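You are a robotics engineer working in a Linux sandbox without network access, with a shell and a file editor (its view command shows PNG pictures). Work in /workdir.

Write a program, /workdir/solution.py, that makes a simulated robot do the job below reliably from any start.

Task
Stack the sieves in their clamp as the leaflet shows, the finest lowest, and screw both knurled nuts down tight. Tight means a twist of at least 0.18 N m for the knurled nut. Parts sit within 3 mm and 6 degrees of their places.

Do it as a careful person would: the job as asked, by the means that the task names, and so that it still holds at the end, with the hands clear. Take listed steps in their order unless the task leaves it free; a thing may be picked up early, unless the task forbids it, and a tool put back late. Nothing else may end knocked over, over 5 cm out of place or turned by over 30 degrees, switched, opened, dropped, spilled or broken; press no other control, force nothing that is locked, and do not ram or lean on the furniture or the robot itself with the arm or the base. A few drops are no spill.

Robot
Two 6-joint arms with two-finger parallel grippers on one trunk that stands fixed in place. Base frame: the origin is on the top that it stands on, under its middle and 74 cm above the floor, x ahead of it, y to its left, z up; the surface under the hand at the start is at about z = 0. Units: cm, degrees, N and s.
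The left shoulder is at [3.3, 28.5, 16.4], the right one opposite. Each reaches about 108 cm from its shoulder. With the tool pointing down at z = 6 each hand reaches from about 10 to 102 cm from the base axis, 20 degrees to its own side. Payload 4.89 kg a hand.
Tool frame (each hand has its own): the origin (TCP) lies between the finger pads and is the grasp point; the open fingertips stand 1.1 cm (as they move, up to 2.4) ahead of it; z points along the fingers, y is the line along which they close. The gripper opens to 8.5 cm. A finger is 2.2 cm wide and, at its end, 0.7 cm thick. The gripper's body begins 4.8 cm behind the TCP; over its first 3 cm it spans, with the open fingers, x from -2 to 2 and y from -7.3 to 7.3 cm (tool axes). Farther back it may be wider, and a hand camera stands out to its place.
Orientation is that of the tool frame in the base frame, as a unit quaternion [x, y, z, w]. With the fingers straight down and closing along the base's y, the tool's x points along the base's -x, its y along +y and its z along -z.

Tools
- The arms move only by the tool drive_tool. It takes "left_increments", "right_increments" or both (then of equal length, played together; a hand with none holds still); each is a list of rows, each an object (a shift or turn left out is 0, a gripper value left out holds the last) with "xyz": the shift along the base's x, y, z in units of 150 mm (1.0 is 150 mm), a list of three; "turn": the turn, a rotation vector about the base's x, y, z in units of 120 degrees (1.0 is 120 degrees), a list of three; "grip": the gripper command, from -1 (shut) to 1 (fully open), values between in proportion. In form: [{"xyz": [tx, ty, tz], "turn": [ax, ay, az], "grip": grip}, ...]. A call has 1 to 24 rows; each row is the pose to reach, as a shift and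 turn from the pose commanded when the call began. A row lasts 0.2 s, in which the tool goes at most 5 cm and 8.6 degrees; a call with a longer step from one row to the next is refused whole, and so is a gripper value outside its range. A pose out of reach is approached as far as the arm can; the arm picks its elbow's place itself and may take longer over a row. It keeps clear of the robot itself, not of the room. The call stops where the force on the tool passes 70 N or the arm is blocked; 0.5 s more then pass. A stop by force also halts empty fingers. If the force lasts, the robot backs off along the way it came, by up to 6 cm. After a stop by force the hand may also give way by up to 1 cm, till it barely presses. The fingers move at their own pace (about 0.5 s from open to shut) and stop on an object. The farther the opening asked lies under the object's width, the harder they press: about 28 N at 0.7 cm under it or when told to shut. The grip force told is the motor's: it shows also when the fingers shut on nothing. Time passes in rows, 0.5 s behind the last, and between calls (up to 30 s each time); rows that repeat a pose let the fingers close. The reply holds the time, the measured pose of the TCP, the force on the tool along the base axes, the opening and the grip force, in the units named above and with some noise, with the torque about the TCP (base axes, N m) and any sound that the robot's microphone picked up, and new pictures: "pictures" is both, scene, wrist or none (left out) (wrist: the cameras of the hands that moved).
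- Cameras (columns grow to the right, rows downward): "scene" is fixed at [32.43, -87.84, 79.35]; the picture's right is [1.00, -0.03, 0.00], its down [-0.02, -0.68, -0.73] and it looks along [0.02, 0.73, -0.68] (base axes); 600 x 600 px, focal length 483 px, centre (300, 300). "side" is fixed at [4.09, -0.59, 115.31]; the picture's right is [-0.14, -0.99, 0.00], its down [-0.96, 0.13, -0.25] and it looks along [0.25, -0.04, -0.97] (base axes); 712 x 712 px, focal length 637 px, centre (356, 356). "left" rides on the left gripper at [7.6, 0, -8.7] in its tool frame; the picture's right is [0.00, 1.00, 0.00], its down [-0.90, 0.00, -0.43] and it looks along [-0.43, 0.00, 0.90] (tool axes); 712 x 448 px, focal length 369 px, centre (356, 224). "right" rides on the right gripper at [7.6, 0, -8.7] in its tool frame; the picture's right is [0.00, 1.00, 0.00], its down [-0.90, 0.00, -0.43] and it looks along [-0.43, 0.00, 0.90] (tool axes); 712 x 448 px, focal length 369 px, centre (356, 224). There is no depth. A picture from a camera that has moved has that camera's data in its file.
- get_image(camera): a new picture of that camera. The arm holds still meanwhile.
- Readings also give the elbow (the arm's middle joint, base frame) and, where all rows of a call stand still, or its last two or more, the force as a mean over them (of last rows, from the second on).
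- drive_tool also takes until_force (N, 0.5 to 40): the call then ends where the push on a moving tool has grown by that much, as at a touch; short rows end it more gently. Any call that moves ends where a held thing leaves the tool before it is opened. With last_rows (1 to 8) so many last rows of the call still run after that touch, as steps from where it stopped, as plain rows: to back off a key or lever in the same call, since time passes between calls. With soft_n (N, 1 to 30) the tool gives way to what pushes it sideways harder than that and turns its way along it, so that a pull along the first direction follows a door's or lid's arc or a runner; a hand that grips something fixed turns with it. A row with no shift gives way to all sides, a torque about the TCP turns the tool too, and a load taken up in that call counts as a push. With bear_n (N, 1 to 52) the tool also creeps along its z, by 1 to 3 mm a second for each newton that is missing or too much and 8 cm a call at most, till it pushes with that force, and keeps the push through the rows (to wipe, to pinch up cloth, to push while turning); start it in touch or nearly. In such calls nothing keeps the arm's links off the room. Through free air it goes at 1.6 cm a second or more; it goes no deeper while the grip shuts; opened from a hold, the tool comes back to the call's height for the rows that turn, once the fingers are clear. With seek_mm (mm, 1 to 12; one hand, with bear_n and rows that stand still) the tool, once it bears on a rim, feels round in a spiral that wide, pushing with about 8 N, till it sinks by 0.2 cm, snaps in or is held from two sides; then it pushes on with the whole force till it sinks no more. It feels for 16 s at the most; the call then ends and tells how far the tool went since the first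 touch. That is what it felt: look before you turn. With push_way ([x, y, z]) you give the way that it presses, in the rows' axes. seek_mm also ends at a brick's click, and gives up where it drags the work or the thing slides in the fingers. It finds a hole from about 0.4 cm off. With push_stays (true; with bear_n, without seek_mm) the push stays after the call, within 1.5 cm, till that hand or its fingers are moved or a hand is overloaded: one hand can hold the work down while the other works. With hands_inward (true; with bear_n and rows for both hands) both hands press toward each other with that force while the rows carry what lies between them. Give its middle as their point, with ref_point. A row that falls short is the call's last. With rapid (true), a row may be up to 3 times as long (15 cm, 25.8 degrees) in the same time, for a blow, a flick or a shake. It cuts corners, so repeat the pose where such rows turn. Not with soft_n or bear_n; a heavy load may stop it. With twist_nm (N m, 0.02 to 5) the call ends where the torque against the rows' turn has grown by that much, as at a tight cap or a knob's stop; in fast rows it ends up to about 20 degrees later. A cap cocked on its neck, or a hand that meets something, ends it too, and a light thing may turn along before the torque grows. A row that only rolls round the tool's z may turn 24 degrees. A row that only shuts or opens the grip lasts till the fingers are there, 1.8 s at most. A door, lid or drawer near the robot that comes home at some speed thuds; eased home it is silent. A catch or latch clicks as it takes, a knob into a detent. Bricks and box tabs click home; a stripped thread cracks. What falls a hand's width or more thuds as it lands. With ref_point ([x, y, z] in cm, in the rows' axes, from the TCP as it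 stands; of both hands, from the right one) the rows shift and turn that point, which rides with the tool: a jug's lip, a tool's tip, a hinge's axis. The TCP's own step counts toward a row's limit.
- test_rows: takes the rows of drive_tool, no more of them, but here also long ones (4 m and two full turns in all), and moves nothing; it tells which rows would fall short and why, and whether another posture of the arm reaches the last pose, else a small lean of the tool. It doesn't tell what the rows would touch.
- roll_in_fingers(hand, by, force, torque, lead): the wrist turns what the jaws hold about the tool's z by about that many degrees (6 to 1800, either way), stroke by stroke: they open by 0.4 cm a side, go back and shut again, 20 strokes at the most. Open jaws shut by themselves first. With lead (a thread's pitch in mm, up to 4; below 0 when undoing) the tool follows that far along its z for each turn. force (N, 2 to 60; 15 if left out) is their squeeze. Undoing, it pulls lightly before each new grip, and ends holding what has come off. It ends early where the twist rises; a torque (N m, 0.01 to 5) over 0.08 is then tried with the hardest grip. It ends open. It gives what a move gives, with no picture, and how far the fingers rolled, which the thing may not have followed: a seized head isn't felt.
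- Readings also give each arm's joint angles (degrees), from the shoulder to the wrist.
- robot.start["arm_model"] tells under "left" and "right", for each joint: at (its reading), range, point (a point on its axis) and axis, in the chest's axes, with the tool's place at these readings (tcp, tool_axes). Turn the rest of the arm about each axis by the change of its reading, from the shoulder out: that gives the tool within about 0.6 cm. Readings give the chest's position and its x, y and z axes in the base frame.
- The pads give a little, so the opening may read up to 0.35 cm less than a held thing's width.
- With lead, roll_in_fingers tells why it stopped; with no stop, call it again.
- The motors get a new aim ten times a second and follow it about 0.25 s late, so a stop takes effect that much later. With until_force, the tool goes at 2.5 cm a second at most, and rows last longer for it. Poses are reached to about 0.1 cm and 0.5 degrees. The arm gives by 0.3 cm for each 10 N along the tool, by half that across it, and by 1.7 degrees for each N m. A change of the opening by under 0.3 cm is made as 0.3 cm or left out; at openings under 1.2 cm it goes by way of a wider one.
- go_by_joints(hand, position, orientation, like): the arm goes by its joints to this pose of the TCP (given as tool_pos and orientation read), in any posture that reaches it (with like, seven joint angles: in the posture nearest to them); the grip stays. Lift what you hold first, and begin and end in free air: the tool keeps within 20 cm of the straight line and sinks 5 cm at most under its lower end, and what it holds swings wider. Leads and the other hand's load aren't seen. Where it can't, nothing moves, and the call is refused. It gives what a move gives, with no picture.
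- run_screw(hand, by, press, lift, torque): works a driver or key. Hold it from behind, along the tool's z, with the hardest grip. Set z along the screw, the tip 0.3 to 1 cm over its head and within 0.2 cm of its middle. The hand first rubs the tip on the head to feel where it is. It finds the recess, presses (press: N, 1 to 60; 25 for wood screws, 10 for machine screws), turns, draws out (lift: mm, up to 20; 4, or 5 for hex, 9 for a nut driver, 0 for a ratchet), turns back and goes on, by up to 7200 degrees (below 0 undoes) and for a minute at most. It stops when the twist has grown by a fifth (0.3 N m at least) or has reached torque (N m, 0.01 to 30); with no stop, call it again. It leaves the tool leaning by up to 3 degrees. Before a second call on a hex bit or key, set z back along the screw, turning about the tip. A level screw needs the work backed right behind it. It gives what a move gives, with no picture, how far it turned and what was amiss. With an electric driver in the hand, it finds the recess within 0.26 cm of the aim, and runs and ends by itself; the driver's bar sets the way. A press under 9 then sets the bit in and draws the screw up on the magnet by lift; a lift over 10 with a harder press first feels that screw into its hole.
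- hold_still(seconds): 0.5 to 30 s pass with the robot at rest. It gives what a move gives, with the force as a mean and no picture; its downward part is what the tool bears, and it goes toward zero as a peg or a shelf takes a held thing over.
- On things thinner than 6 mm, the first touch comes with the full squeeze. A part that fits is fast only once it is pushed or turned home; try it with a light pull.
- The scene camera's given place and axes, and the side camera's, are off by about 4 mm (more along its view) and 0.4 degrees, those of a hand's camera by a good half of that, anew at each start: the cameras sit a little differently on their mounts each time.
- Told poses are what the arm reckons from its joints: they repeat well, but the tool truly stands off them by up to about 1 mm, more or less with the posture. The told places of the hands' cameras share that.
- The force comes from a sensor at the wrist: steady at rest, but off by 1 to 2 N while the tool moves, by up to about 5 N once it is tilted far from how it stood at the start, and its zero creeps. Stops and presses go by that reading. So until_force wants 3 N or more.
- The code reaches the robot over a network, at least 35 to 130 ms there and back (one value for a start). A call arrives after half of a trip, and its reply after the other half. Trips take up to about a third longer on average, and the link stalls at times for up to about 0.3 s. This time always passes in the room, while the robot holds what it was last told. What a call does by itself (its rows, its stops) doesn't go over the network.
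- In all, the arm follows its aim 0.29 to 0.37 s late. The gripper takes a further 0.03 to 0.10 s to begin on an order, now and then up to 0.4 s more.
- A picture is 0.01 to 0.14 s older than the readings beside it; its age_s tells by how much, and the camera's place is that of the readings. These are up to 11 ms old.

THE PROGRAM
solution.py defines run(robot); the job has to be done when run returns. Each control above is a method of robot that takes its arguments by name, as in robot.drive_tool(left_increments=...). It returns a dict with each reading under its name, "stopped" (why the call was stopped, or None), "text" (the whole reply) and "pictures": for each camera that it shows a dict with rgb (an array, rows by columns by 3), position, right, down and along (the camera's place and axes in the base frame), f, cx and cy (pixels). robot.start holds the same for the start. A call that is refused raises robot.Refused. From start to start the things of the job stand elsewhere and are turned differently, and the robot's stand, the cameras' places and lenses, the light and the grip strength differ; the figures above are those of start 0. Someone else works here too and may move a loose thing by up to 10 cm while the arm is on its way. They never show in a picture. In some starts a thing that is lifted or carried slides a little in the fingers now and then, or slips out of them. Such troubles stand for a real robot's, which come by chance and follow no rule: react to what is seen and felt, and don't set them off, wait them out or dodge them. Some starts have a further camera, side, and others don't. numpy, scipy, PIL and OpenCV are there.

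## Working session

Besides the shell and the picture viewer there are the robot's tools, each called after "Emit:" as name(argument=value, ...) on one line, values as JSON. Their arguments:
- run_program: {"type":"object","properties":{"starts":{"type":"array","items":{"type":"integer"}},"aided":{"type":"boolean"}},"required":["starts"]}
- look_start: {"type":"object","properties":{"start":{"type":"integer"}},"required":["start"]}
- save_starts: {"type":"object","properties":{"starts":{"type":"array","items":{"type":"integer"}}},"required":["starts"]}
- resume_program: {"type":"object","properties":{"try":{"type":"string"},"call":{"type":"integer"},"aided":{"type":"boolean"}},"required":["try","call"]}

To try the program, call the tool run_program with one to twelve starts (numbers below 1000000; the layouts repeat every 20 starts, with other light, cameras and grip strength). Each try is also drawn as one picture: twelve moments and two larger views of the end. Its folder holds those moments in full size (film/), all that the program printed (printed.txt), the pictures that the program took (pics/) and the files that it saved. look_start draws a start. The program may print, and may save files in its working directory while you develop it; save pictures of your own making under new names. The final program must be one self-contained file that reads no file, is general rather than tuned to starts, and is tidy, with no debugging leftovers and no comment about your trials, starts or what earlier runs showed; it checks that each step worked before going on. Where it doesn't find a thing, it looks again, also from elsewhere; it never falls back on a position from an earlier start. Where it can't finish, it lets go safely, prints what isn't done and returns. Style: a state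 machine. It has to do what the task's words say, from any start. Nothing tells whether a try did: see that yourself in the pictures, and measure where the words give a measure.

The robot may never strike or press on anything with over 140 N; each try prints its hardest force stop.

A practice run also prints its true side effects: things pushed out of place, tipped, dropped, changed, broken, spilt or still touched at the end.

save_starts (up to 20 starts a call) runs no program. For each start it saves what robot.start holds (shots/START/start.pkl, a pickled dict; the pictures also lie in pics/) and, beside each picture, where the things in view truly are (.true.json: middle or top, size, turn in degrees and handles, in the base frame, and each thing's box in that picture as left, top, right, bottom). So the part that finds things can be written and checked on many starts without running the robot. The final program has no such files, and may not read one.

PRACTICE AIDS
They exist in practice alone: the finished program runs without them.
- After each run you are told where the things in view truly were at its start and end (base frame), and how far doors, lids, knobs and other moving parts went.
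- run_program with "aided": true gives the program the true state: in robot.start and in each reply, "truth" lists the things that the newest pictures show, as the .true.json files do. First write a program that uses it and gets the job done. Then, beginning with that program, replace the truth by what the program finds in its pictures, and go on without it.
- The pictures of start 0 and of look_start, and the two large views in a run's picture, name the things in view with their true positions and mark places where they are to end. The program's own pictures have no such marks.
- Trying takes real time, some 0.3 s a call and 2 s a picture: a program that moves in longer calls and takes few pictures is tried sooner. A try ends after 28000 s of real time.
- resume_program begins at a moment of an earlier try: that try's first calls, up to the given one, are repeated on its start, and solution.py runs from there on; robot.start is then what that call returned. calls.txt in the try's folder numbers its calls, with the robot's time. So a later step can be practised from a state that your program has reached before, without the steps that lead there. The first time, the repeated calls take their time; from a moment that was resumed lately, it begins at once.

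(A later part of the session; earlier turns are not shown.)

```bash
cd /workdir; cat src/f_scene.py src/g_plan.py
```

```text
# ---------------------------------------------------------------- what is known of the table

SEATS = {**{kind: FLOOR + PITCH * i for i, kind in enumerate(STACK)},  # heights of the undersides
         "bar": SHOULDER, "washer": SHOULDER + 1.4, "nut": SHOULDER + 2.4}
NUT_START = 23.6  # where a nut meets the thread
CLOSE = 32.0  # from nearer than this a label can be read


def part_balls(kind, origin, axes):
    radius = SHAPES[kind].radius
    spots = np.linspace(-7.3, 7.3, 9)[:, None] * unit(0.0) if kind == "bar" else max(radius - 1.3, 0) * unit(np.arange(0.0, 360, 45))
    size = min(radius, 1.35)
    return np.column_stack([origin + (spots + size * UP) @ axes.T, np.full(len(spots), size)])


@dataclass(eq=False)
class Part:
    kind: str
    origin: np.ndarray  # the middle of its underside
    angle: float = None  # the bearing of a sieve's label or of the bar's length
    merit: float = 0.0
    blank: list = field(default_factory=list)  # the sides from which a sieve showed no label
    set_aside: int = 0

    def prism(self):
        shape = SHAPES[self.kind]
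        if self.kind == "bar":
            return prism(self.origin, shape.height, half=(BAR_HALF, shape.radius), angle=self.angle)
        return prism(self.origin, shape.height, shape.radius)

    def balls(self):
        return part_balls(self.kind, self.origin, level_axes(self.angle or 0.0))[None]

    def likely_angle(self):
        """The known angle; for a label not yet seen, the unseen side that is most towards the robot."""
        if self.angle is not None:
            return self.angle
        sides = 180 + np.array([0.0, 40, -40, 80, -80, 120, -120, 180])
        return next((a for a in sides if all(abs(wrap(a - seen)) > 60 for seen in self.blank)), sides[0])

    def covers(self, point):
        return prism_gap(np.array([[*at_height(point, 0.3), 0]]), [self.prism()]) < 0.6


@dataclass
class Hold:
    """How a part sits in the fingers: its origin and axes in the tool frame, its angle from its own x."""
    part: Part
    offset: np.ndarray
    axes: np.ndarray
    angle: float = None
    found: float = 0.0

    @property
    def tilt(self):
        return np.degrees(np.arctan2(self.axes[2, 0], -self.axes[2, 2]))

    def frame(self, tcp, tool):
        return tcp + tool @ self.offset, tool @ self.axes

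    def measure(self, view):
        """Fit the part again: it has stayed, slid down, turned between the pads, or shifted as well."""
        shape, (origin, axes) = SHAPES[self.part.kind], self.frame(view.tcp, view.tool)
        lever = (shape.pinch + shape.height) / 2 * UP
        outline, pivot = posed(OUTLINES[self.part.kind], -lever), origin + axes @ lever
        fit = refine(view, outline, pivot, axes, (0.03, 0.03, 0, 0, 0, 0), (2, 1.5))
        rivals = [fit_height(view, outline, pivot, axes)]
        if self.part.kind not in ("lid", "washer", "nut"):
            rivals += [refine(view, outline, pivot, leaned(axes, 0, pitch), (0.03, 0.03, 0.03, 0, 2, 0)) for pitch in (-6, -3, 3, 6)]
        for rival in sorted(rivals, key=lambda rival: rival.found):
            changed = norm(rival.origin - pivot) > 0.15 or norm(rival.axes[:, 0] - axes[:, 0]) > np.radians(1.8)
            if changed and rival.found > fit.found + 0.05:
                fit = rival
        if fit.found < self.found - 0.25:
            shifts = grid(1.2, 0.1) @ axes.T[[0, 2, 1]]
            starts = [best_shift(view, outline, pivot, leaned(axes, 0, pitch), shifts) for pitch in (0, -8, 8, -16, 16)]
            rival = max((refine(view, outline, *start, (0.2, 0.05, 0.5, 0, 3, 0)) for start in starts), key=lambda f: f.found)
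            if rival.found > max(fit.found + 0.15, self.found - 0.15):
                fit = rival
        self.offset, self.axes = (fit.origin - fit.axes @ lever - view.tcp) @ view.tool, view.tool.T @ fit.axes

    def hand_pose(self, origin, heading):
        """The pose that has the part standing level at this place."""
        hand = pose(origin, heading, self.tilt)
        hand[:3] -= tool_axes(hand) @ self.offset
        return hand

    def balls(self):
        return part_balls(self.part.kind, self.offset, self.axes)

    def corners(self, view):
        """Points round the part, in the base frame."""
        shape = SHAPES[self.part.kind]
        plan = (shape.radius + 0.15) * unit(np.arange(0.0, 360, 20))
        plan[:, 0] += np.sign(plan[:, 0]) * (BAR_HALF - 0.5) * (self.part.kind == "bar")
        return view.tcp + (self.offset + np.vstack([plan, plan + shape.height * UP]) @ self.axes.T) @ view.tool.T


def things_in(view, kinds, low, high):
    """The parts of these kinds that a view shows on a patch of the table."""
    plan, robot = Plan(view, low, high), arm_foot("left") + arm_foot("right") + CAMERA_STAND[:1]
    parts = [Part(kind, fit.origin, fit.angle if kind in ("bar", "clamp", "fallen") else None, merit)
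             for kind in kinds for fit, merit in sightings(view, plan, kind)
             if prism_gap(np.array([[*fit.origin, 0]]), robot) > 0.8]
    return sorted(parts, key=lambda part: -part.merit)


def without_rivals(parts):
    """Of parts that claim the same place, the likeliest."""
    kept = []
    for part in sorted(parts, key=lambda part: -part.merit):
        if not any(other.covers(part.origin) or part.covers(other.origin) for other in kept):
            kept.append(part)
    return kept


class Scene:
    def __init__(self):
        self.clamp = None
        self.fallen = False  # the clamp lies on its side, and its place is the one where it will stand
        self.leaflet = [prism((66, 0), 27, half=(14, 45))]
        self.loose = []
        self.placed = []  # pairs of kind and place along the clamp
        self.mirages = []  # where a close look did not bear out a far one

    def to_do(self):
        return STEPS[len(self.placed):]

    def missing(self):
        """The kinds of which fewer are known than are needed."""
        known = [part.kind for part in self.loose]
        return [kind for kind in dict.fromkeys(self.to_do()) if known.count(kind) < self.to_do().count(kind)]

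    def free_places(self, kind):
        places = (SPAN, -SPAN) if kind in ("washer", "nut") else (0.0,)
        return [x for x in places if (kind, x) not in self.placed]

    def seat(self, kind, x, z=None):
        return self.clamp.origin + self.clamp.axes @ [x, 0, SEATS[kind] if z is None else z]

    def front(self):
        """The bearing of the clamp's long side that faces the robot."""
        return 180 + wrap(self.clamp.angle - 90, 180)

    def stack_top(self):
        stacked = [kind for kind, _ in self.placed if kind in STACK]
        return SEATS[stacked[-1]] + SHAPES[stacked[-1]].height if stacked else 0.0

    def barred(self):
        return len(self.placed) > len(STACK)

    # obstacles

    def fixtures(self, arm):
        return CAMERA_STAND + arm_foot(arm.other.side) + self.leaflet

    def posts(self):
        return [prism(self.seat("bar", x), top, radius) for x in (SPAN, -SPAN)
                for top, radius in ((SHOULDER, POST), (STUD_TOP, STUD))]

    def standing(self):
        centre, angle = self.clamp.origin, self.clamp.angle
        prisms = [prism(centre, BASE_TOP, half=BASE_HALF, angle=angle), prism(centre, max(self.stack_top(), RING_TOP), RING)]
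        return prisms + self.posts() + [prism(centre, STUD_TOP + 0.7, 1.5, (SPAN, 0), angle, SHOULDER)] * self.barred()

    def lying(self):
        origin, axes = self.clamp.origin, self.clamp.axes
        posts = origin + fallen_posts(np.arange(3, STUD_TOP, 1.2)) @ axes.T
        base = prism(origin + axes @ [0, 7.2, 0], 10.2, half=(BASE_HALF[0], 2.2), angle=self.clamp.angle)
        return [base] + [prism(point, point[2] + POST, POST + 0.2) for point in posts]

    def on_table(self, without=None):
        return (self.lying() if self.fallen else self.standing()) + [part.prism() for part in self.loose if part is not without]

    def for_travel(self, arm):
        """Loose parts may have been moved, so all the table counts as taken up to their height."""
        prisms = self.fixtures(arm) + [prism((30, -5), CUP.height, half=(40, 70))]
        if self.fallen:
            prisms += self.lying()
        elif self.clamp is not None:
            prisms += [prism(self.clamp.origin, STUD_TOP + 0.7, 1.5 if self.barred() else POST, (SPAN, 0), self.clamp.angle),
                       prism(self.clamp.origin, self.stack_top(), CUP.radius)]
        return prisms

    def in_the_way(self):
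        """The loose parts where a fallen clamp is to stand."""
        return [part for part in self.loose if self.fallen and prism_gap(part.balls(), self.standing()) < 0.7]

    # learning from views

    def believable(self, part):
        on_leaflet = prism_gap(np.array([[*part.origin, 0]]), self.leaflet[:1]) < 0
        in_stack = self.placed and norm((part.origin - self.clamp.origin)[:2]) < RING
        mirage = part.merit < 0.65 and any(norm(part.origin - spot) < 1.5 for spot in self.mirages)
        return not (on_leaflet or in_stack or mirage)

    def take_stock(self, sighted):
        """Rebuild the list of loose parts from what several far views showed."""
        merged = []
        for part in sorted(filter(self.believable, sighted), key=lambda part: -part.merit):
            same = next((p for p in merged if p.kind == part.kind and norm(p.origin - part.origin) < 1.5), None)
            if same is None:
                merged.append(Part(part.kind, part.origin, part.angle, part.merit))
            else:
                same.merit += part.merit / 2
        clamp = max((p for p in merged if p.kind not in STEPS), key=lambda p: p.merit, default=None)
        if clamp is not None:
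            self.fallen = clamp.kind == "fallen"
            self.clamp = Fit(clamp.origin, level_axes(clamp.angle if self.fallen else wrap(clamp.angle + 90, 180) - 90))
        self.loose = []
        for part in without_rivals([p for p in merged if p.kind in STEPS]):
            if part.kind in self.missing():
                self.loose.append(part)

    def update(self, view, centre, reach):
        """Correct the loose parts round a place from a view; returns those that it shows."""
        low, high = np.maximum(centre[:2] - reach, BENCH[0]), np.minimum(centre[:2] + reach, BENCH[1])
        news = without_rivals(filter(self.believable, things_in(view, dict.fromkeys(self.to_do()), low, high)))
        pairs = [(norm(new.origin - old.origin), new, old) for new in news for old in self.loose if new.kind == old.kind]
        seen = []
        for gap, new, old in sorted(pairs, key=lambda pair: pair[0]):
            if old not in seen and new in news and (gap < 1.5 or (new.merit > 0.45 and gap < 16)):
                if gap > 1.0:
                    old.angle, old.blank = None, []
                old.origin, old.angle = new.origin, new.angle if new.kind == "bar" else old.angle
                seen.append(old)
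                news.remove(new)
        for new in news:
            if new.merit > 0.5 and new.kind in self.missing():
                self.loose.append(new)
                seen.append(new)
        for part in seen:
            if part.kind in SIEVES and norm(view.eye - part.origin) < CLOSE:
                label = label_bearing(view, part.origin, np.eye(3))
                part.angle = part.angle if label is None else label
                part.blank += [bearing(view.eye - part.origin)] * (label is None)
        return seen

    def refit_clamp(self, view, load=None):
        """Measure the clamp afresh; returns how far it stood from where it was thought to be."""
        tops = {x: posed(tip_outline, (x, 0, STUD_TOP)) for x in (SPAN, -SPAN) if self.barred()}
        tops |= {x: posed(OUTLINES[kind], (x, 0, SEATS[kind])) for kind, x in self.placed if x}

        def outline(eye):
            if self.fallen:
                return fallen_outline(eye)
            return np.vstack([clamp_outline(eye, self.stack_top(), self.barred()), *(top(eye) for top in tops.values())])

        mask = view.hiding(load.corners(view)) if load else None
        level = level_axes(self.clamp.angle)
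        before = self.seat("bar", 0)
        for reach, step, turns in ((0.6, 0.15, (-1.5, 0, 1.5)), (11.0, 0.3, np.arange(-21.0, 22, 3))):
            origin, axes = best_shift(view, outline, at_height(before, 0), level, grid(reach, step), turns, mask)
            fit = refine(view, outline, origin, axes, (0.5, 0.5, 0, 0.2, 0.2, 3), (5, 3, 2, 1.5), mask)
            if fit.found > 0.55 and fit.in_view > 0.15:
                self.clamp = fit
                return norm(self.seat("bar", 0) - before)
        raise Setback("the clamp does not show where it should")

    def rim(self, view, load):
        """The middle of the rim that the held part is to sit in."""
        below = self.placed[-1][0] if self.placed else None
        outline = ring_outline if below is None else pan_rim_outline if below == "pan" else sieve_rim_outline
        guess = self.seat("pan", 0, SEATS.get(below, 0.0))
        fit = fit_place(view, outline, guess, 0.4, 0.05, (2, 1.5), view.hiding(load.corners(view)))
        return fit.origin if fit.found > 0.5 and fit.in_view > 0.15 else guess

    def stud_tip(self, view, x, load):
        """The middle of a stud's end face, in a list that is empty where the view does not show it."""
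        fit = fit_place(view, tip_outline, self.seat("bar", x, STUD_TOP), 0.3, 0.03, (1.5, 1, 1), view.hiding(load.corners(view)))
        return [fit.origin] * int(fit.found > 0.35 and fit.in_view > 0.6)

    def part_at_seat(self, view, kind, x):
        """A part in its place, or else caught somewhere above it; None where the view shows neither."""
        outline, seat, axes = OUTLINES[kind], self.seat(kind, x), level_axes(self.clamp.angle)
        fit = refine(view, outline, *best_shift(view, outline, seat, axes, grid(0.75, 0.075)), (0.3, 0.3, 0.3, 3, 3, 1))
        if fit.found > 0.5 and self.is_home(fit, kind, x):
            return fit
        perch = SPIGOT if kind in STACK else STUD_TOP - SEATS[kind]
        leans = [(0, 0), (0, 6), (0, -6)] + [(10, 0), (-10, 0), (0, 12), (0, -12)] * (kind != "bar")
        fits = [refine(view, outline, *best_shift(view, outline, seat + share * perch * UP, leaned(axes, *lean), grid(1.8, 0.15)),
                       (0.3, 0.3, 0.5, 4, 4, 2)) for share in (0.3, 0.7, 1.0) for lean in leans]
        return max((f for f in fits if f.found > 0.6 and f.origin[2] > seat[2] - 0.45), key=lambda f: f.found, default=None)

    def is_home(self, fit, kind, x):
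        miss = fit.origin - self.seat(kind, x)
        return norm(miss[:2]) < 0.8 and abs(miss[2]) < 0.35 and fit.lean < 5


# ---------------------------------------------------------------- choosing a move

HOVER = 5.0  # over the grasp
ENTRY = 26.6  # a part's underside as it passes over the studs
GRASP_MARGIN = 0.35
POST_OPENING = 4.0
TILTS = (0, 15, -15, 25, -25, 35, -35, 45, -45)
COMPASS = np.arange(0.0, 360, 5)


def parked(arm):
    return pose((46, -55 * MIRROR[arm.side], 37), 0)


@dataclass
class Move:
    """One arm takes a part, to a place in the clamp or, without one, to a better spot on the table."""
    arm: Arm
    part: Part
    pick: np.ndarray
    place: float = None
    heading: float = None
    cost: float = 0.0
    taken: bool = False  # the part is off the table and not yet known to be in its place
    fitted: bool = False  # the hand has felt it go home


def pick_poses(part, headings, tilt):
    shape, lean = SHAPES[part.kind], np.sin(np.radians(tilt))
    tips = part.origin + 0.9 * lean * unit(headings) + (shape.pinch + 0.85 * abs(lean)) * UP
    poses = np.column_stack([tips, headings, np.full(len(headings), float(tilt))])
    poses[:, :3] -= tip_lead(shape.width) * tool_axes(poses)[..., 2]
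    return poses


def hold_from(part, pick):
    tool, angle = tool_axes(pick), part.angle
    return Hold(part, (part.origin - pick[:3]) @ tool, tool.T @ level_axes(pick[3]), None if angle is None else angle - pick[3])


class Planner:
    def __init__(self, scene):
        self.scene = scene
        self.ruled_out = []  # pairs of arm and pose that proved out of its reach

    def room(self, arm, poses, tool, prisms, margin=GRASP_MARGIN):
        """The room to spare at each pose; a little more where the hand already is, so that a plan does not waver."""
        def like(p, axes):
            return (norm((poses - p)[:, :axes]) < 1.5) & (abs(wrap(poses[:, 3] - p[3])) < 18) & (abs(poses[:, 4] - p[4]) < 5)

        room = clearance(arm.side, poses, tool, prisms, arm.other.body(parked(arm.other)), margin) + 0.15 * like(arm.pose(), 2)
        for p in (p for who, p in self.ruled_out if who is arm):
            room[like(p, 3)] = -1
        return room

    def table_cost(self, arm, part, poses):
        """The cost of going down to each pose on the table and up again; infinite where there is no room."""
        scene, hand = self.scene, hand_balls(SHAPES[part.kind].opening)
        prisms = scene.fixtures(arm) + scene.on_table(part)
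        room = np.minimum(self.room(arm, poses, hand, prisms), self.room(arm, raised(poses, 2.5), hand, prisms))
        above = self.room(arm, raised(poses, HOVER), hand, scene.for_travel(arm), 0.3)
        return np.where(np.minimum(room, above) > 0, 1.5 - np.minimum(room, 1.5), np.inf) + self.roll_cost(arm, poses)

    def clamp_cost(self, arm, hold, x, headings):
        """The cost of setting a held part in its place with each heading."""
        scene, kind = self.scene, hold.part.kind
        poses = np.array([hold.hand_pose(scene.seat(kind, x), heading) for heading in headings])
        prisms = scene.fixtures(arm) + (scene.posts() if kind in STACK else [])
        room = np.minimum.reduce([self.room(arm, raised(poses, dz), hand_balls(SHAPES[kind].opening), prisms)
                                  for dz in np.linspace(0, ENTRY - SEATS[kind], 3)])
        cost = np.where(room > 0, 2 * (1.3 - np.minimum(room, 1.3)), np.inf)
        return cost + self.roll_cost(arm, poses) * (8 if kind == "nut" else 1)

    @staticmethod
    def roll_cost(arm, poses):
        return np.nan_to_num(arm_chain(arm.side, poses)[0][:, 5] / 180) ** 2

    def pick_cost(self, arm, part, poses):
        here = arm.pose()
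        cost = self.table_cost(arm, part, poses) + norm(poses[:, :2] - parked(arm)[:2]) / 40
        cost += abs(wrap(poses[:, 3] - here[3])) / (60 if norm(here[:2] - part.origin[:2]) < 4 else 400)
        if part.kind in SIEVES:
            askew = abs(wrap(poses[:, 3] + 180 - part.likely_angle()))
            cost += np.clip(askew - 50, 0, 30) / (4 if part.angle is None else 40)
        return cost

    def place_headings(self, kind):
        return self.scene.clamp.angle + (np.array([0.0, 180]) if kind == "bar" else COMPASS)

    def direct(self, arm, part, x):
        """The best way for an arm to take a part straight to a place in the clamp."""
        headings = self.place_headings(part.kind)
        if part.kind in SIEVES:
            grips = headings + part.likely_angle() - self.scene.front()
        else:
            grips = headings - headings[0] + (part.angle or 0.0)
        picks = pick_poses(part, grips, 0)
        cost = self.pick_cost(arm, part, picks)[:, None] + self.clamp_cost(arm, hold_from(part, picks[0]), x, headings)
        if part.kind in SIEVES:
            cost[~np.eye(len(cost), dtype=bool)] = np.inf
        i, j = np.unravel_index(cost.argmin(), cost.shape)
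        return Move(arm, part, picks[i], x, headings[j], cost[i, j] + norm(self.scene.seat("bar", x)[:2] - parked(arm)[:2]) / 40)

    def awkward(self, arm, part, tilt):
        """The best way for an arm to pick a part up at all."""
        picks = pick_poses(part, part.angle + np.array([0.0, 180]) if part.kind == "bar" else COMPASS, tilt)
        cost = self.table_cost(arm, part, picks) + abs(tilt) / 25 + norm(picks[:, :2] - parked(arm)[:2]) / 40
        here = arm.pose()
        if norm(here[:2] - part.origin[:2]) < 4:
            cost += (abs(wrap(picks[:, 3] - here[3])) + abs(tilt - here[4])) / 40
        return Move(arm, part, picks[cost.argmin()], cost=cost.min())

    def next_move(self, arms):
        """The best move for the next step; None where no such part is known within reach."""
        kind, in_the_way = self.scene.to_do()[0], self.scene.in_the_way()
        pairs = list(itertools.product(arms, in_the_way or [part for part in self.scene.loose if part.kind == kind]))
        moves = [self.direct(arm, part, x) for arm, part in pairs for x in self.scene.free_places(kind) if not in_the_way]
        if not any(np.isfinite(move.cost) for move in moves):
            moves = [self.awkward(arm, part, tilt) for arm, part in pairs for tilt in TILTS]
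        return min((move for move in moves if np.isfinite(move.cost)), key=lambda move: move.cost, default=None)

    def spot(self, arm):
        """A pose that sets the held part down in the open, turned as it is wanted in the clamp."""
        scene, hold = self.scene, arm.load
        part = hold.part
        spots = np.array([(x, y, 0.0) for x in np.arange(26, 49, 2) for y in np.arange(-48, 49, 2)])
        size = BAR_HALF if part.kind == "bar" else SHAPES[part.kind].radius
        balls = np.pad(spots + UP / 2, ((0, 0), (0, 1)), constant_values=size)[:, None]
        free = np.minimum(prism_gap(balls, scene.on_table(part) + scene.standing() + scene.leaflet), prism_gap(balls, scene.posts()) + size - 9)
        home = (38, -22 * MIRROR[arm.side] * (part.set_aside % 2 == 0))
        order = np.argsort(norm(spots[:, :2] - home) / 8 - np.minimum(free, 3.5))
        headings = arm.pose()[3] + COMPASS
        wanted = scene.clamp.angle if part.kind == "bar" else scene.front()
        for origin in spots[order][free[order] > 0.8][:12]:
            poses = np.array([hold.hand_pose(origin, heading) for heading in headings])
            cost = self.table_cost(arm, part, poses)
            if hold.angle is None:
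                cost += abs(wrap(headings - headings[0])) / 60
            else:
                cost += abs(wrap(headings + hold.angle - wanted, 180 if part.kind == "bar" else 360)) / 60
            if np.isfinite(cost.min()):
                return poses[cost.argmin()]
        raise Setback("no free spot is left on the table")

    def swing(self, arms):
        """An arm, and its poses as it raises a fallen clamp by one post, as one would a ladder."""
        scene, clamp, ways = self.scene, self.scene.clamp, []
        leans = np.concatenate([np.linspace(LYING, 90, 4), np.linspace(86, 0, 22)])
        for arm, x, z, tilt in itertools.product(arms, (SPAN, -SPAN), (15, 13, 11), (50, 40, 60)):
            poses = np.array([pose(clamp.origin + clamp.axes @ (origin + axes @ [x, 0, z]), clamp.angle + 90, tilt - lean)
                              for lean, (origin, axes) in zip(leans, map(tipped, leans))])
            poses[:, :3] -= tool_axes(poses)[..., 2]
            prisms = scene.fixtures(arm) + [part.prism() for part in scene.loose]
            room = self.room(arm, np.vstack([raised(poses[0], HOVER), poses, backed(poses[-1])]), hand_balls(POST_OPENING), prisms)
            ways.append((min(room.min(), 1.5) + z / 20 - abs(tilt - 50) / 100 if room.min() > 0 else -np.inf, arm, poses))
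        merit, arm, poses = max(ways, key=lambda way: way[0])
        if merit == -np.inf:
            raise Stuck("the clamp lies on its side, out of the hands' reach")
        return arm, poses
```

```bash
cd /workdir; cat src/h_job.py
```

```text
# ---------------------------------------------------------------- the job

MOST_STATES, MOST_SURVEYS = 120, 4  # for one step
OVERVIEW = (("right", 38, -40), ("left", 38, 26), ("left", 40, 4), ("right", 40, -18))
FURTHER_VIEWS = (("right", 30, -18), ("right", 32, -56), ("right", 47, -36), ("left", 30, 14), ("left", 34, 48), ("left", 47, 20))
CLEAR = 30.4  # the hand's height when it is free of the clamp


class Job:
    """A state machine: each state is a method that returns the next one."""

    def __init__(self, robot):
        self.link = Link(robot)
        self.arms = {side: Arm(self.link, side) for side in MIRROR}
        self.arms["left"].other, self.arms["right"].other = self.arms["right"], self.arms["left"]
        self.scene = Scene()
        self.planner = Planner(self.scene)
        self.move = None
        self.states = self.surveys = 0

    def run(self):
        state = self.wake
        while state:
            self.states += 1
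            try:
                if self.states == MOST_STATES:
                    raise Stuck("one step takes too many tries")
                state = state()
            except Setback as why:
                print(f"setback: {why}")
                state = self.recover
            except Stuck as why:
                print(f"stopped: {why}; not done: {', '.join(self.scene.to_do()) or 'parking the arms'}")
                state = self.give_up

    # moving about

    def free_way(self, arm, goal, opening=None, onward=()):
        way = arm.route(goal, self.scene.for_travel(arm), arm.tool() if opening is None else hand_balls(opening))
        return way if way and arm.reaches([*way, *onward], opening) else None

    def travel(self, arm, goal, opening=None, look=False, onward=()):
        """Go to a pose, provided that the hand can also go onward from it."""
        way = self.free_way(arm, goal, opening, onward)
        if way is None:
            self.planner.ruled_out.append((arm, [goal, *onward][-1]))
            raise Setback(f"the {arm.side} arm has no free way")
        return arm.follow(way, opening, look)

    def park(self, arm):
        if norm(arm.pose()[:3] - parked(arm)[:3]) > 2:
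            self.travel(arm, parked(arm), None if arm.load else OPEN)

    def overview(self, side, x, y):
        """A view straight down from high up; the fingers in it show how the camera sits."""
        arm = self.arms[side]
        if norm(arm.other.pose()[:2] - (x, y)) < 32:
            self.park(arm.other)
        view = self.travel(arm, pose((x, y, 37), 0, -25), OPEN, look=True)
        if arm.camera.matched < 0.75:
            fitted = fitted_camera(self.link.readings["pictures"][side], view.table_colour())
            arm.camera = max(fitted, arm.camera, key=lambda camera: camera.matched)
        return arm.view(self.link.readings)

    # states: finding the parts

    def wake(self):
        for arm in self.arms.values():
            arm.rise(37, opening=OPEN)
        return self.survey

    def survey(self):
        """Look the table over, from further places too while something is missing."""
        scene = self.scene
        self.surveys += 1
        if self.surveys > MOST_SURVEYS:
            raise Stuck(f"no {scene.to_do()[0] if scene.clamp else 'clamp'} stands in view and within reach")
        self.planner.ruled_out.clear()
        kinds = list(dict.fromkeys(scene.to_do())) + ["clamp"] * (not scene.placed)
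        views = [self.overview(*place) for place in OVERVIEW]
        scene.leaflet = leaflet_prisms(views)
        sighted = []
        while views:
            sighted += things_in(views.pop(), kinds, *BENCH)
        scene.take_stock(sighted)
        kinds += ["fallen"] * (scene.clamp is None or scene.fallen)
        for place in FURTHER_VIEWS:
            if scene.clamp is None or scene.missing():
                sighted += things_in(self.overview(*place), kinds, *BENCH)
                scene.take_stock(sighted)
        return self.approach

    def search(self):
        """Look round the place where the part was, from higher up."""
        arm, part = self.move.arm, self.move.part
        for height in (17, 30):
            if part in self.scene.update(arm.rise(height, look=True), part.origin, 16):
                return self.approach
        self.scene.mirages.append(part.origin)
        return self.survey

    def approach(self):
        """Choose the arm and the grasp for the next step."""
        if not self.scene.to_do():
            return self.finish
        if self.scene.fallen and not self.scene.in_the_way():
            return self.raise_clamp
        move = self.scene.clamp and self.planner.next_move(self.arms.values())
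        if move is None:
            return self.survey
        self.move = move
        return self.hover

    def hover(self):
        """Hover over the part till a fresh look agrees with the plan."""
        move = self.move
        self.park(move.arm.other)
        view = self.travel(move.arm, raised(move.pick, HOVER), SHAPES[move.part.kind].opening, True, [move.pick])
        if move.part not in self.scene.update(view, move.part.origin, 12):
            return self.search
        fresh = self.planner.next_move([move.arm])
        if fresh is None:
            return self.approach
        self.move, change = fresh, near_heading(fresh.pick, move.pick) - move.pick
        return self.grasp if norm(change[:3]) < 0.6 and norm(change[3:]) < 11 else self.hover

    # states: taking a part

    def grasp(self):
        arm, part, pick = self.move.arm, self.move.part, self.move.pick
        shape, outline = SHAPES[part.kind], OUTLINES[part.kind]
        touched = arm.feel([raised(pick, HOVER - 0.5), pick], 0.5, 5.0)
        fit = fit_on_table(arm.look(), outline, part.origin, pick[3], 0.45)
        if touched or fit.found < 0.45 or norm(fit.origin - part.origin) > 0.35:
            arm.rise(pick[2] + HOVER)
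            return self.approach
        pick = pick + [*(fit.origin - part.origin), 0, 0]
        part.origin = fit.origin
        arm.follow([pick])
        view = arm.grip(shape.width - 1.0, look=True)
        fit = refine(view, outline, part.origin, level_axes(pick[3]), (0.2, 0.2, 0, 0, 0, 0), (3, 2, 1.5))
        hold = arm.load = Hold(part, (fit.origin - view.tcp) @ view.tool, view.tool.T @ fit.axes,
                               None if part.angle is None else part.angle - pick[3], fit.found)
        if not arm.holds():
            raise Setback(f"the fingers missed the {part.kind}")
        self.scene.loose.remove(part)
        self.move.taken = True
        if part.kind in SIEVES:
            label = label_bearing(view, fit.origin, fit.axes)
            hold.angle = hold.angle if label is None else label
        arm.rise(pick[2] + HOVER)
        unread = part.kind in SIEVES and hold.angle is None and part.set_aside < 2
        return self.set_aside if self.move.place is None or unread else self.carry

    def check_hold(self, view):
        arm = self.move.arm
        if not arm.holds():
            raise Setback(f"the {self.move.part.kind} slipped out of the fingers")
        arm.load.measure(view)

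    def set_aside(self):
        """Stand the held part on a free spot, from where it can be taken squarely."""
        arm, part = self.move.arm, self.move.part
        hold, goal = arm.load, self.planner.spot(arm)
        origin = goal[:3] + tool_axes(goal) @ hold.offset
        self.check_hold(self.travel(arm, raised(goal, HOVER), look=True, onward=[goal]))
        goal = hold.hand_pose(origin, goal[3])
        arm.follow([raised(goal, HOVER), raised(goal, 3.2)])
        arm.feel([raised(goal, -0.4)], 0.2)
        arm.let_go()
        part.set_aside += 1
        self.back_on_table(origin, None if hold.angle is None else hold.angle + goal[3])
        arm.rise(goal[2] + HOVER)
        return self.approach

    def back_on_table(self, point, angle):
        part, self.move.taken = self.move.part, False
        part.origin, part.angle, part.blank = at_height(point, 0), angle, []
        self.scene.loose.append(part)

    # states: fitting a part

    def over_seat(self, z):
        move = self.move
        return move.arm.load.hand_pose(self.scene.seat(move.part.kind, move.place, z), move.heading)

    def settle_heading(self):
        """A sieve's label is to face the front, and the bar to lie along the clamp."""
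        move, hold = self.move, self.move.arm.load
        if move.part.kind in SIEVES and hold.angle is not None:
            move.heading = self.scene.front() - hold.angle
        elif move.part.kind == "bar":
            move.heading += wrap(self.scene.clamp.angle - move.heading, 180)

    def carry(self):
        """Bring the part over the clamp and measure both; the bar waits to one side, to leave the studs in view."""
        move, arm, kind = self.move, self.move.arm, self.move.part.kind
        self.settle_heading()
        goal = self.over_seat(ENTRY)
        goal[:3] += 4.0 * unit(goal[3] + 90) * (kind == "bar")
        view = self.travel(arm, goal, look=True, onward=[self.over_seat(SEATS[kind])])
        self.check_hold(view)
        if self.scene.refit_clamp(view, arm.load) > 0.7:
            return self.carry
        self.settle_heading()
        cost = self.planner.clamp_cost(arm, arm.load, move.place, [move.heading])
        if not np.isfinite(cost[0]) or abs(arm.load.tilt) > (2.5 if kind == "nut" else 12):
            return self.set_aside
        return self.stack if kind in STACK else self.fit_bar if kind == "bar" else self.fit_on_stud

    def underside(self):
        """The height of the highest point of the held part's underside, from a fresh look."""
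        arm, kind = self.move.arm, self.move.part.kind
        self.check_hold(arm.look())
        origin, axes = arm.load.frame(*arm.frame())
        return origin[2] + abs(axes[2, 0]) * (SPAN if kind == "bar" else SHAPES[kind].radius)

    def sink(self, aim, end, stride, force=4.0):
        """Lower the part by feel, to a height at the most; an aim is a place and a heading."""
        self.move.arm.feel([self.move.arm.load.hand_pose(at_height(aim[0], end), aim[1])], stride, force)
        return self.underside()

    def probe(self, aim, start, end, stride):
        """Lift the part to a height, move it over an aim and lower it there."""
        arm = self.move.arm
        over = arm.load.hand_pose(at_height(aim[0], start), aim[1])
        arm.follow([raised(arm.pose(), max(over[2] - arm.pose()[2], 0)), over])
        return self.sink(aim, end, stride)

    def find_way_in(self, aims, end, inside, stride):
        """Try aim after aim over a stud till the part sinks under a height."""
        for aim in aims:
            if self.probe(aim, STUD_TOP + 0.6, end, stride) < inside:
                return aim
        raise Setback(f"the {self.move.part.kind} does not go over the stud")

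    def stack(self):
        """Go down between the posts and seat the part in the rim under it; under a light push its chamfer centres it."""
        move, arm, seat = self.move, self.move.arm, SEATS[self.move.part.kind]
        view = arm.follow([self.over_seat(ENTRY), self.over_seat(seat + 2.0)], look=True)
        self.check_hold(view)
        centre = self.scene.rim(view, arm.load)
        for shift in grid(0.3, 0.3):
            gap = self.probe((centre + shift, move.heading), seat + 1.3, seat - 0.7, 0.15) - seat
            for _ in range(2):
                if 0.25 < gap < 1.0:
                    arm.bear(5.5)
                    gap = self.underside() - seat
            if gap < -0.5 or abs(arm.load.tilt) > 12:
                break
            if gap <= 0.25:
                return self.release
        raise Setback(f"the {move.part.kind} does not find its seat")

    def stud_tip(self, x, offsets):
        """Measure a stud's tip with the held part at these offsets from it, ahead and aside; further ahead if need be."""
        arm, heading, scene = self.move.arm, self.move.heading, self.scene
        for further in (0, 1.5, 3.0):
            tips = []
            for ahead, aside in offsets:
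                over = scene.seat("bar", x, STUD_TOP) + level_axes(heading) @ [ahead + further, aside, 4.0]
                way = self.free_way(arm, arm.load.hand_pose(over, heading))
                if way:
                    view = arm.follow(way, look=True)
                    self.check_hold(view)
                    if further:
                        scene.refit_clamp(view, arm.load)
                    tips += scene.stud_tip(view, x, arm.load)
            if tips:
                return np.mean(tips, 0)
        raise Setback("the tip of the stud does not show")

    def fit_bar(self):
        """Pass both holes over the studs; the aims shift each end sideways, and the bar lengthwise."""
        heading = self.move.heading
        behind = -SPAN * np.sign(dot(self.scene.clamp.axes[:, 0], unit(heading)))
        front, back = (self.stud_tip(x, ((5.5, 3.7), (5.5, -3.7))) for x in (-behind, behind))
        heading = self.move.heading = bearing(front - back)
        shifts = sorted(itertools.product((0, 0.1, -0.1), repeat=3), key=norm)
        aims = [((front + back) / 2 + level_axes(heading) @ [along, (a + b) / 2, 0], heading + np.degrees((a - b) / (2 * SPAN)))
                for along, a, b in shifts]
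        self.move.arm.follow([self.over_seat(ENTRY)])
        return self.slide_down(self.find_way_in(aims, STUD_TOP - 0.55, STUD_TOP - 0.35, 0.06))

    def fit_on_stud(self):
        """Pass a washer over its stud, or set a nut on the start of the thread."""
        move = self.move
        tip = self.stud_tip(move.place, ((0, 0),))
        aims = [(tip + shift, move.heading) for shift in grid(0.2, 0.1)]
        if move.part.kind == "nut":
            self.find_way_in(aims, NUT_START - 0.4, NUT_START + 0.1, 0.08)
            return self.screw
        return self.slide_down(self.find_way_in(aims, STUD_TOP - 0.7, STUD_TOP - 0.45, 0.08))

    def slide_down(self, aim):
        seat = SEATS[self.move.part.kind]
        for force in (4.0, 5.5, 7.0):
            if self.sink(aim, seat - 0.5, 0.18, force) < seat + 0.3:
                return self.release
        self.move.arm.let_go()
        return self.inspect

    def screw(self):
        """Run the nut down, watching that it sinks, till the twist rises to what is asked."""
        arm, twists = self.move.arm, list(TWISTS)
        nut, _ = arm.load.frame(*arm.frame())
        arm.load = None
        while twists:
            stop = self.link.call("roll_in_fingers", hand=arm.side, by=1800, lead=THREAD, torque=twists[0])["stopped"] or ""
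            if "nothing" in stop:
                arm.grip(SHAPES["nut"].opening)
                break
            before, nut = nut, fit_height(arm.look(), nut_outline, nut, np.eye(3)).origin
            seated = nut[2] < SEATS["nut"] + 0.25
            if seated and "twist" in stop:
                self.move.fitted = True
                return self.inspect
            if nut[2] > before[2] - 0.1:
                twists = twists[1:] * int(seated)
        raise Setback("the nut does not come down tight")

    def release(self):
        self.move.arm.let_go()
        self.move.fitted = True
        return self.inspect

    def inspect(self):
        """See, with the hand just above it, whether the part sits in its place."""
        move, scene, kind = self.move, self.scene, self.move.part.kind
        seat = scene.seat(kind, move.place)
        hand = pick_poses(Part(kind, seat), move.arm.pose()[3:4], 0)[0]
        fit = scene.part_at_seat(move.arm.rise(hand[2] + 3.5, look=True), kind, move.place)
        if fit is not None and not (scene.is_home(fit, kind, move.place) and (move.fitted or kind != "nut")):
            move.part.origin, move.fitted = fit.origin, False
            return self.regrasp
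        move.taken = False
        if fit is not None or move.fitted:
            scene.placed.append((kind, move.place))
            self.states = self.surveys = 0
        move.arm.rise(CLEAR)
        return self.approach

    # states: putting things right

    def recover(self):
        """Back out of whatever went wrong and take the step up again."""
        move, clamp = self.move, self.scene.clamp
        if move is None:
            return self.wake
        arm, kind = move.arm, move.part.kind
        if arm.load and not arm.holds():
            arm.let_go()
        here = arm.pose()
        arm.rise(CLEAR if norm((here[:3] - clamp.origin)[:2]) < SPAN + 2 else 9)
        if arm.load:
            return self.set_aside
        if move.taken and move.place is not None and norm((here[:3] - self.scene.seat(kind, move.place))[:2]) < 5:
            return self.revisit
        if move.taken:
            self.back_on_table(here, here[3] if kind == "bar" else None)
        return self.approach

    def raise_clamp(self):
        """Stand a fallen clamp up again, once a close look agrees with the plan."""
        scene, self.move = self.scene, None
        arm, swing = self.planner.swing(self.arms.values())
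        self.park(arm.other)
        view = self.travel(arm, raised(swing[0], HOVER), POST_OPENING, True, swing[::5])
        scene.update(view, scene.clamp.origin, 16)
        if scene.refit_clamp(view) > 0.3 or scene.in_the_way():
            return self.approach
        touched = arm.feel([swing[0]], 0.4)
        arm.grip(0.4)
        if not touched and abs(arm.reading("grip_width") - 2 * POST) < 0.3:
            arm.feel(swing[1:], 0.8, 25.0)
        arm.grip(POST_OPENING)
        arm.follow([backed(arm.pose())])
        scene.clamp, scene.fallen = None, False
        return self.wake

    def revisit(self):
        """Bring the empty hand back over the place where the part left it."""
        move, kind = self.move, self.move.part.kind
        hand = pick_poses(Part(kind, self.scene.seat(kind, move.place)), np.array([move.heading]), 0)[0]
        self.travel(move.arm, raised(hand, CLEAR - hand[2]), SHAPES[kind].opening)
        move.arm.feel([raised(hand, 3.5)], 0.5, 5.0)
        return self.inspect

    def regrasp(self):
        """Take up a part that lies amiss; a nut that resists a light pull is on the thread and is screwed on."""
        move, arm, part = self.move, self.move.arm, self.move.part
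        pick = pick_poses(part, np.array([move.heading]), 0)[0]
        arm.follow([raised(arm.pose(), max(pick[2] + 2.5 - arm.pose()[2], 0)), raised(pick, 2.5)])
        arm.feel([pick], 0.25)
        view = arm.grip(SHAPES[part.kind].width - 1.0, look=True)
        part.angle = pick[3] if part.kind == "bar" else None
        arm.load = hold_from(part, arm.pose())
        arm.load.offset[1], arm.load.found = 0.0, 1.0
        self.check_hold(view)
        if arm.feel([raised(arm.pose(), 1.0)], 0.1, 5.0) and part.kind == "nut":
            return self.screw
        arm.rise(CLEAR)
        return self.set_aside

    # states: the end

    def finish(self):
        for arm in self.arms.values():
            self.park(arm)
        print("done: the sieves are stacked and both nuts are tight")

    def give_up(self):
        """Put down what is held and take the hands out of the way, as far as that works."""
        steps = [self.set_aside] * bool(self.move and self.move.arm.holds())
        for step in steps + [partial(self.park, arm) for arm in self.arms.values()]:
            with suppress(Setback):
                step()


def run(robot):
    Job(robot).run()
```

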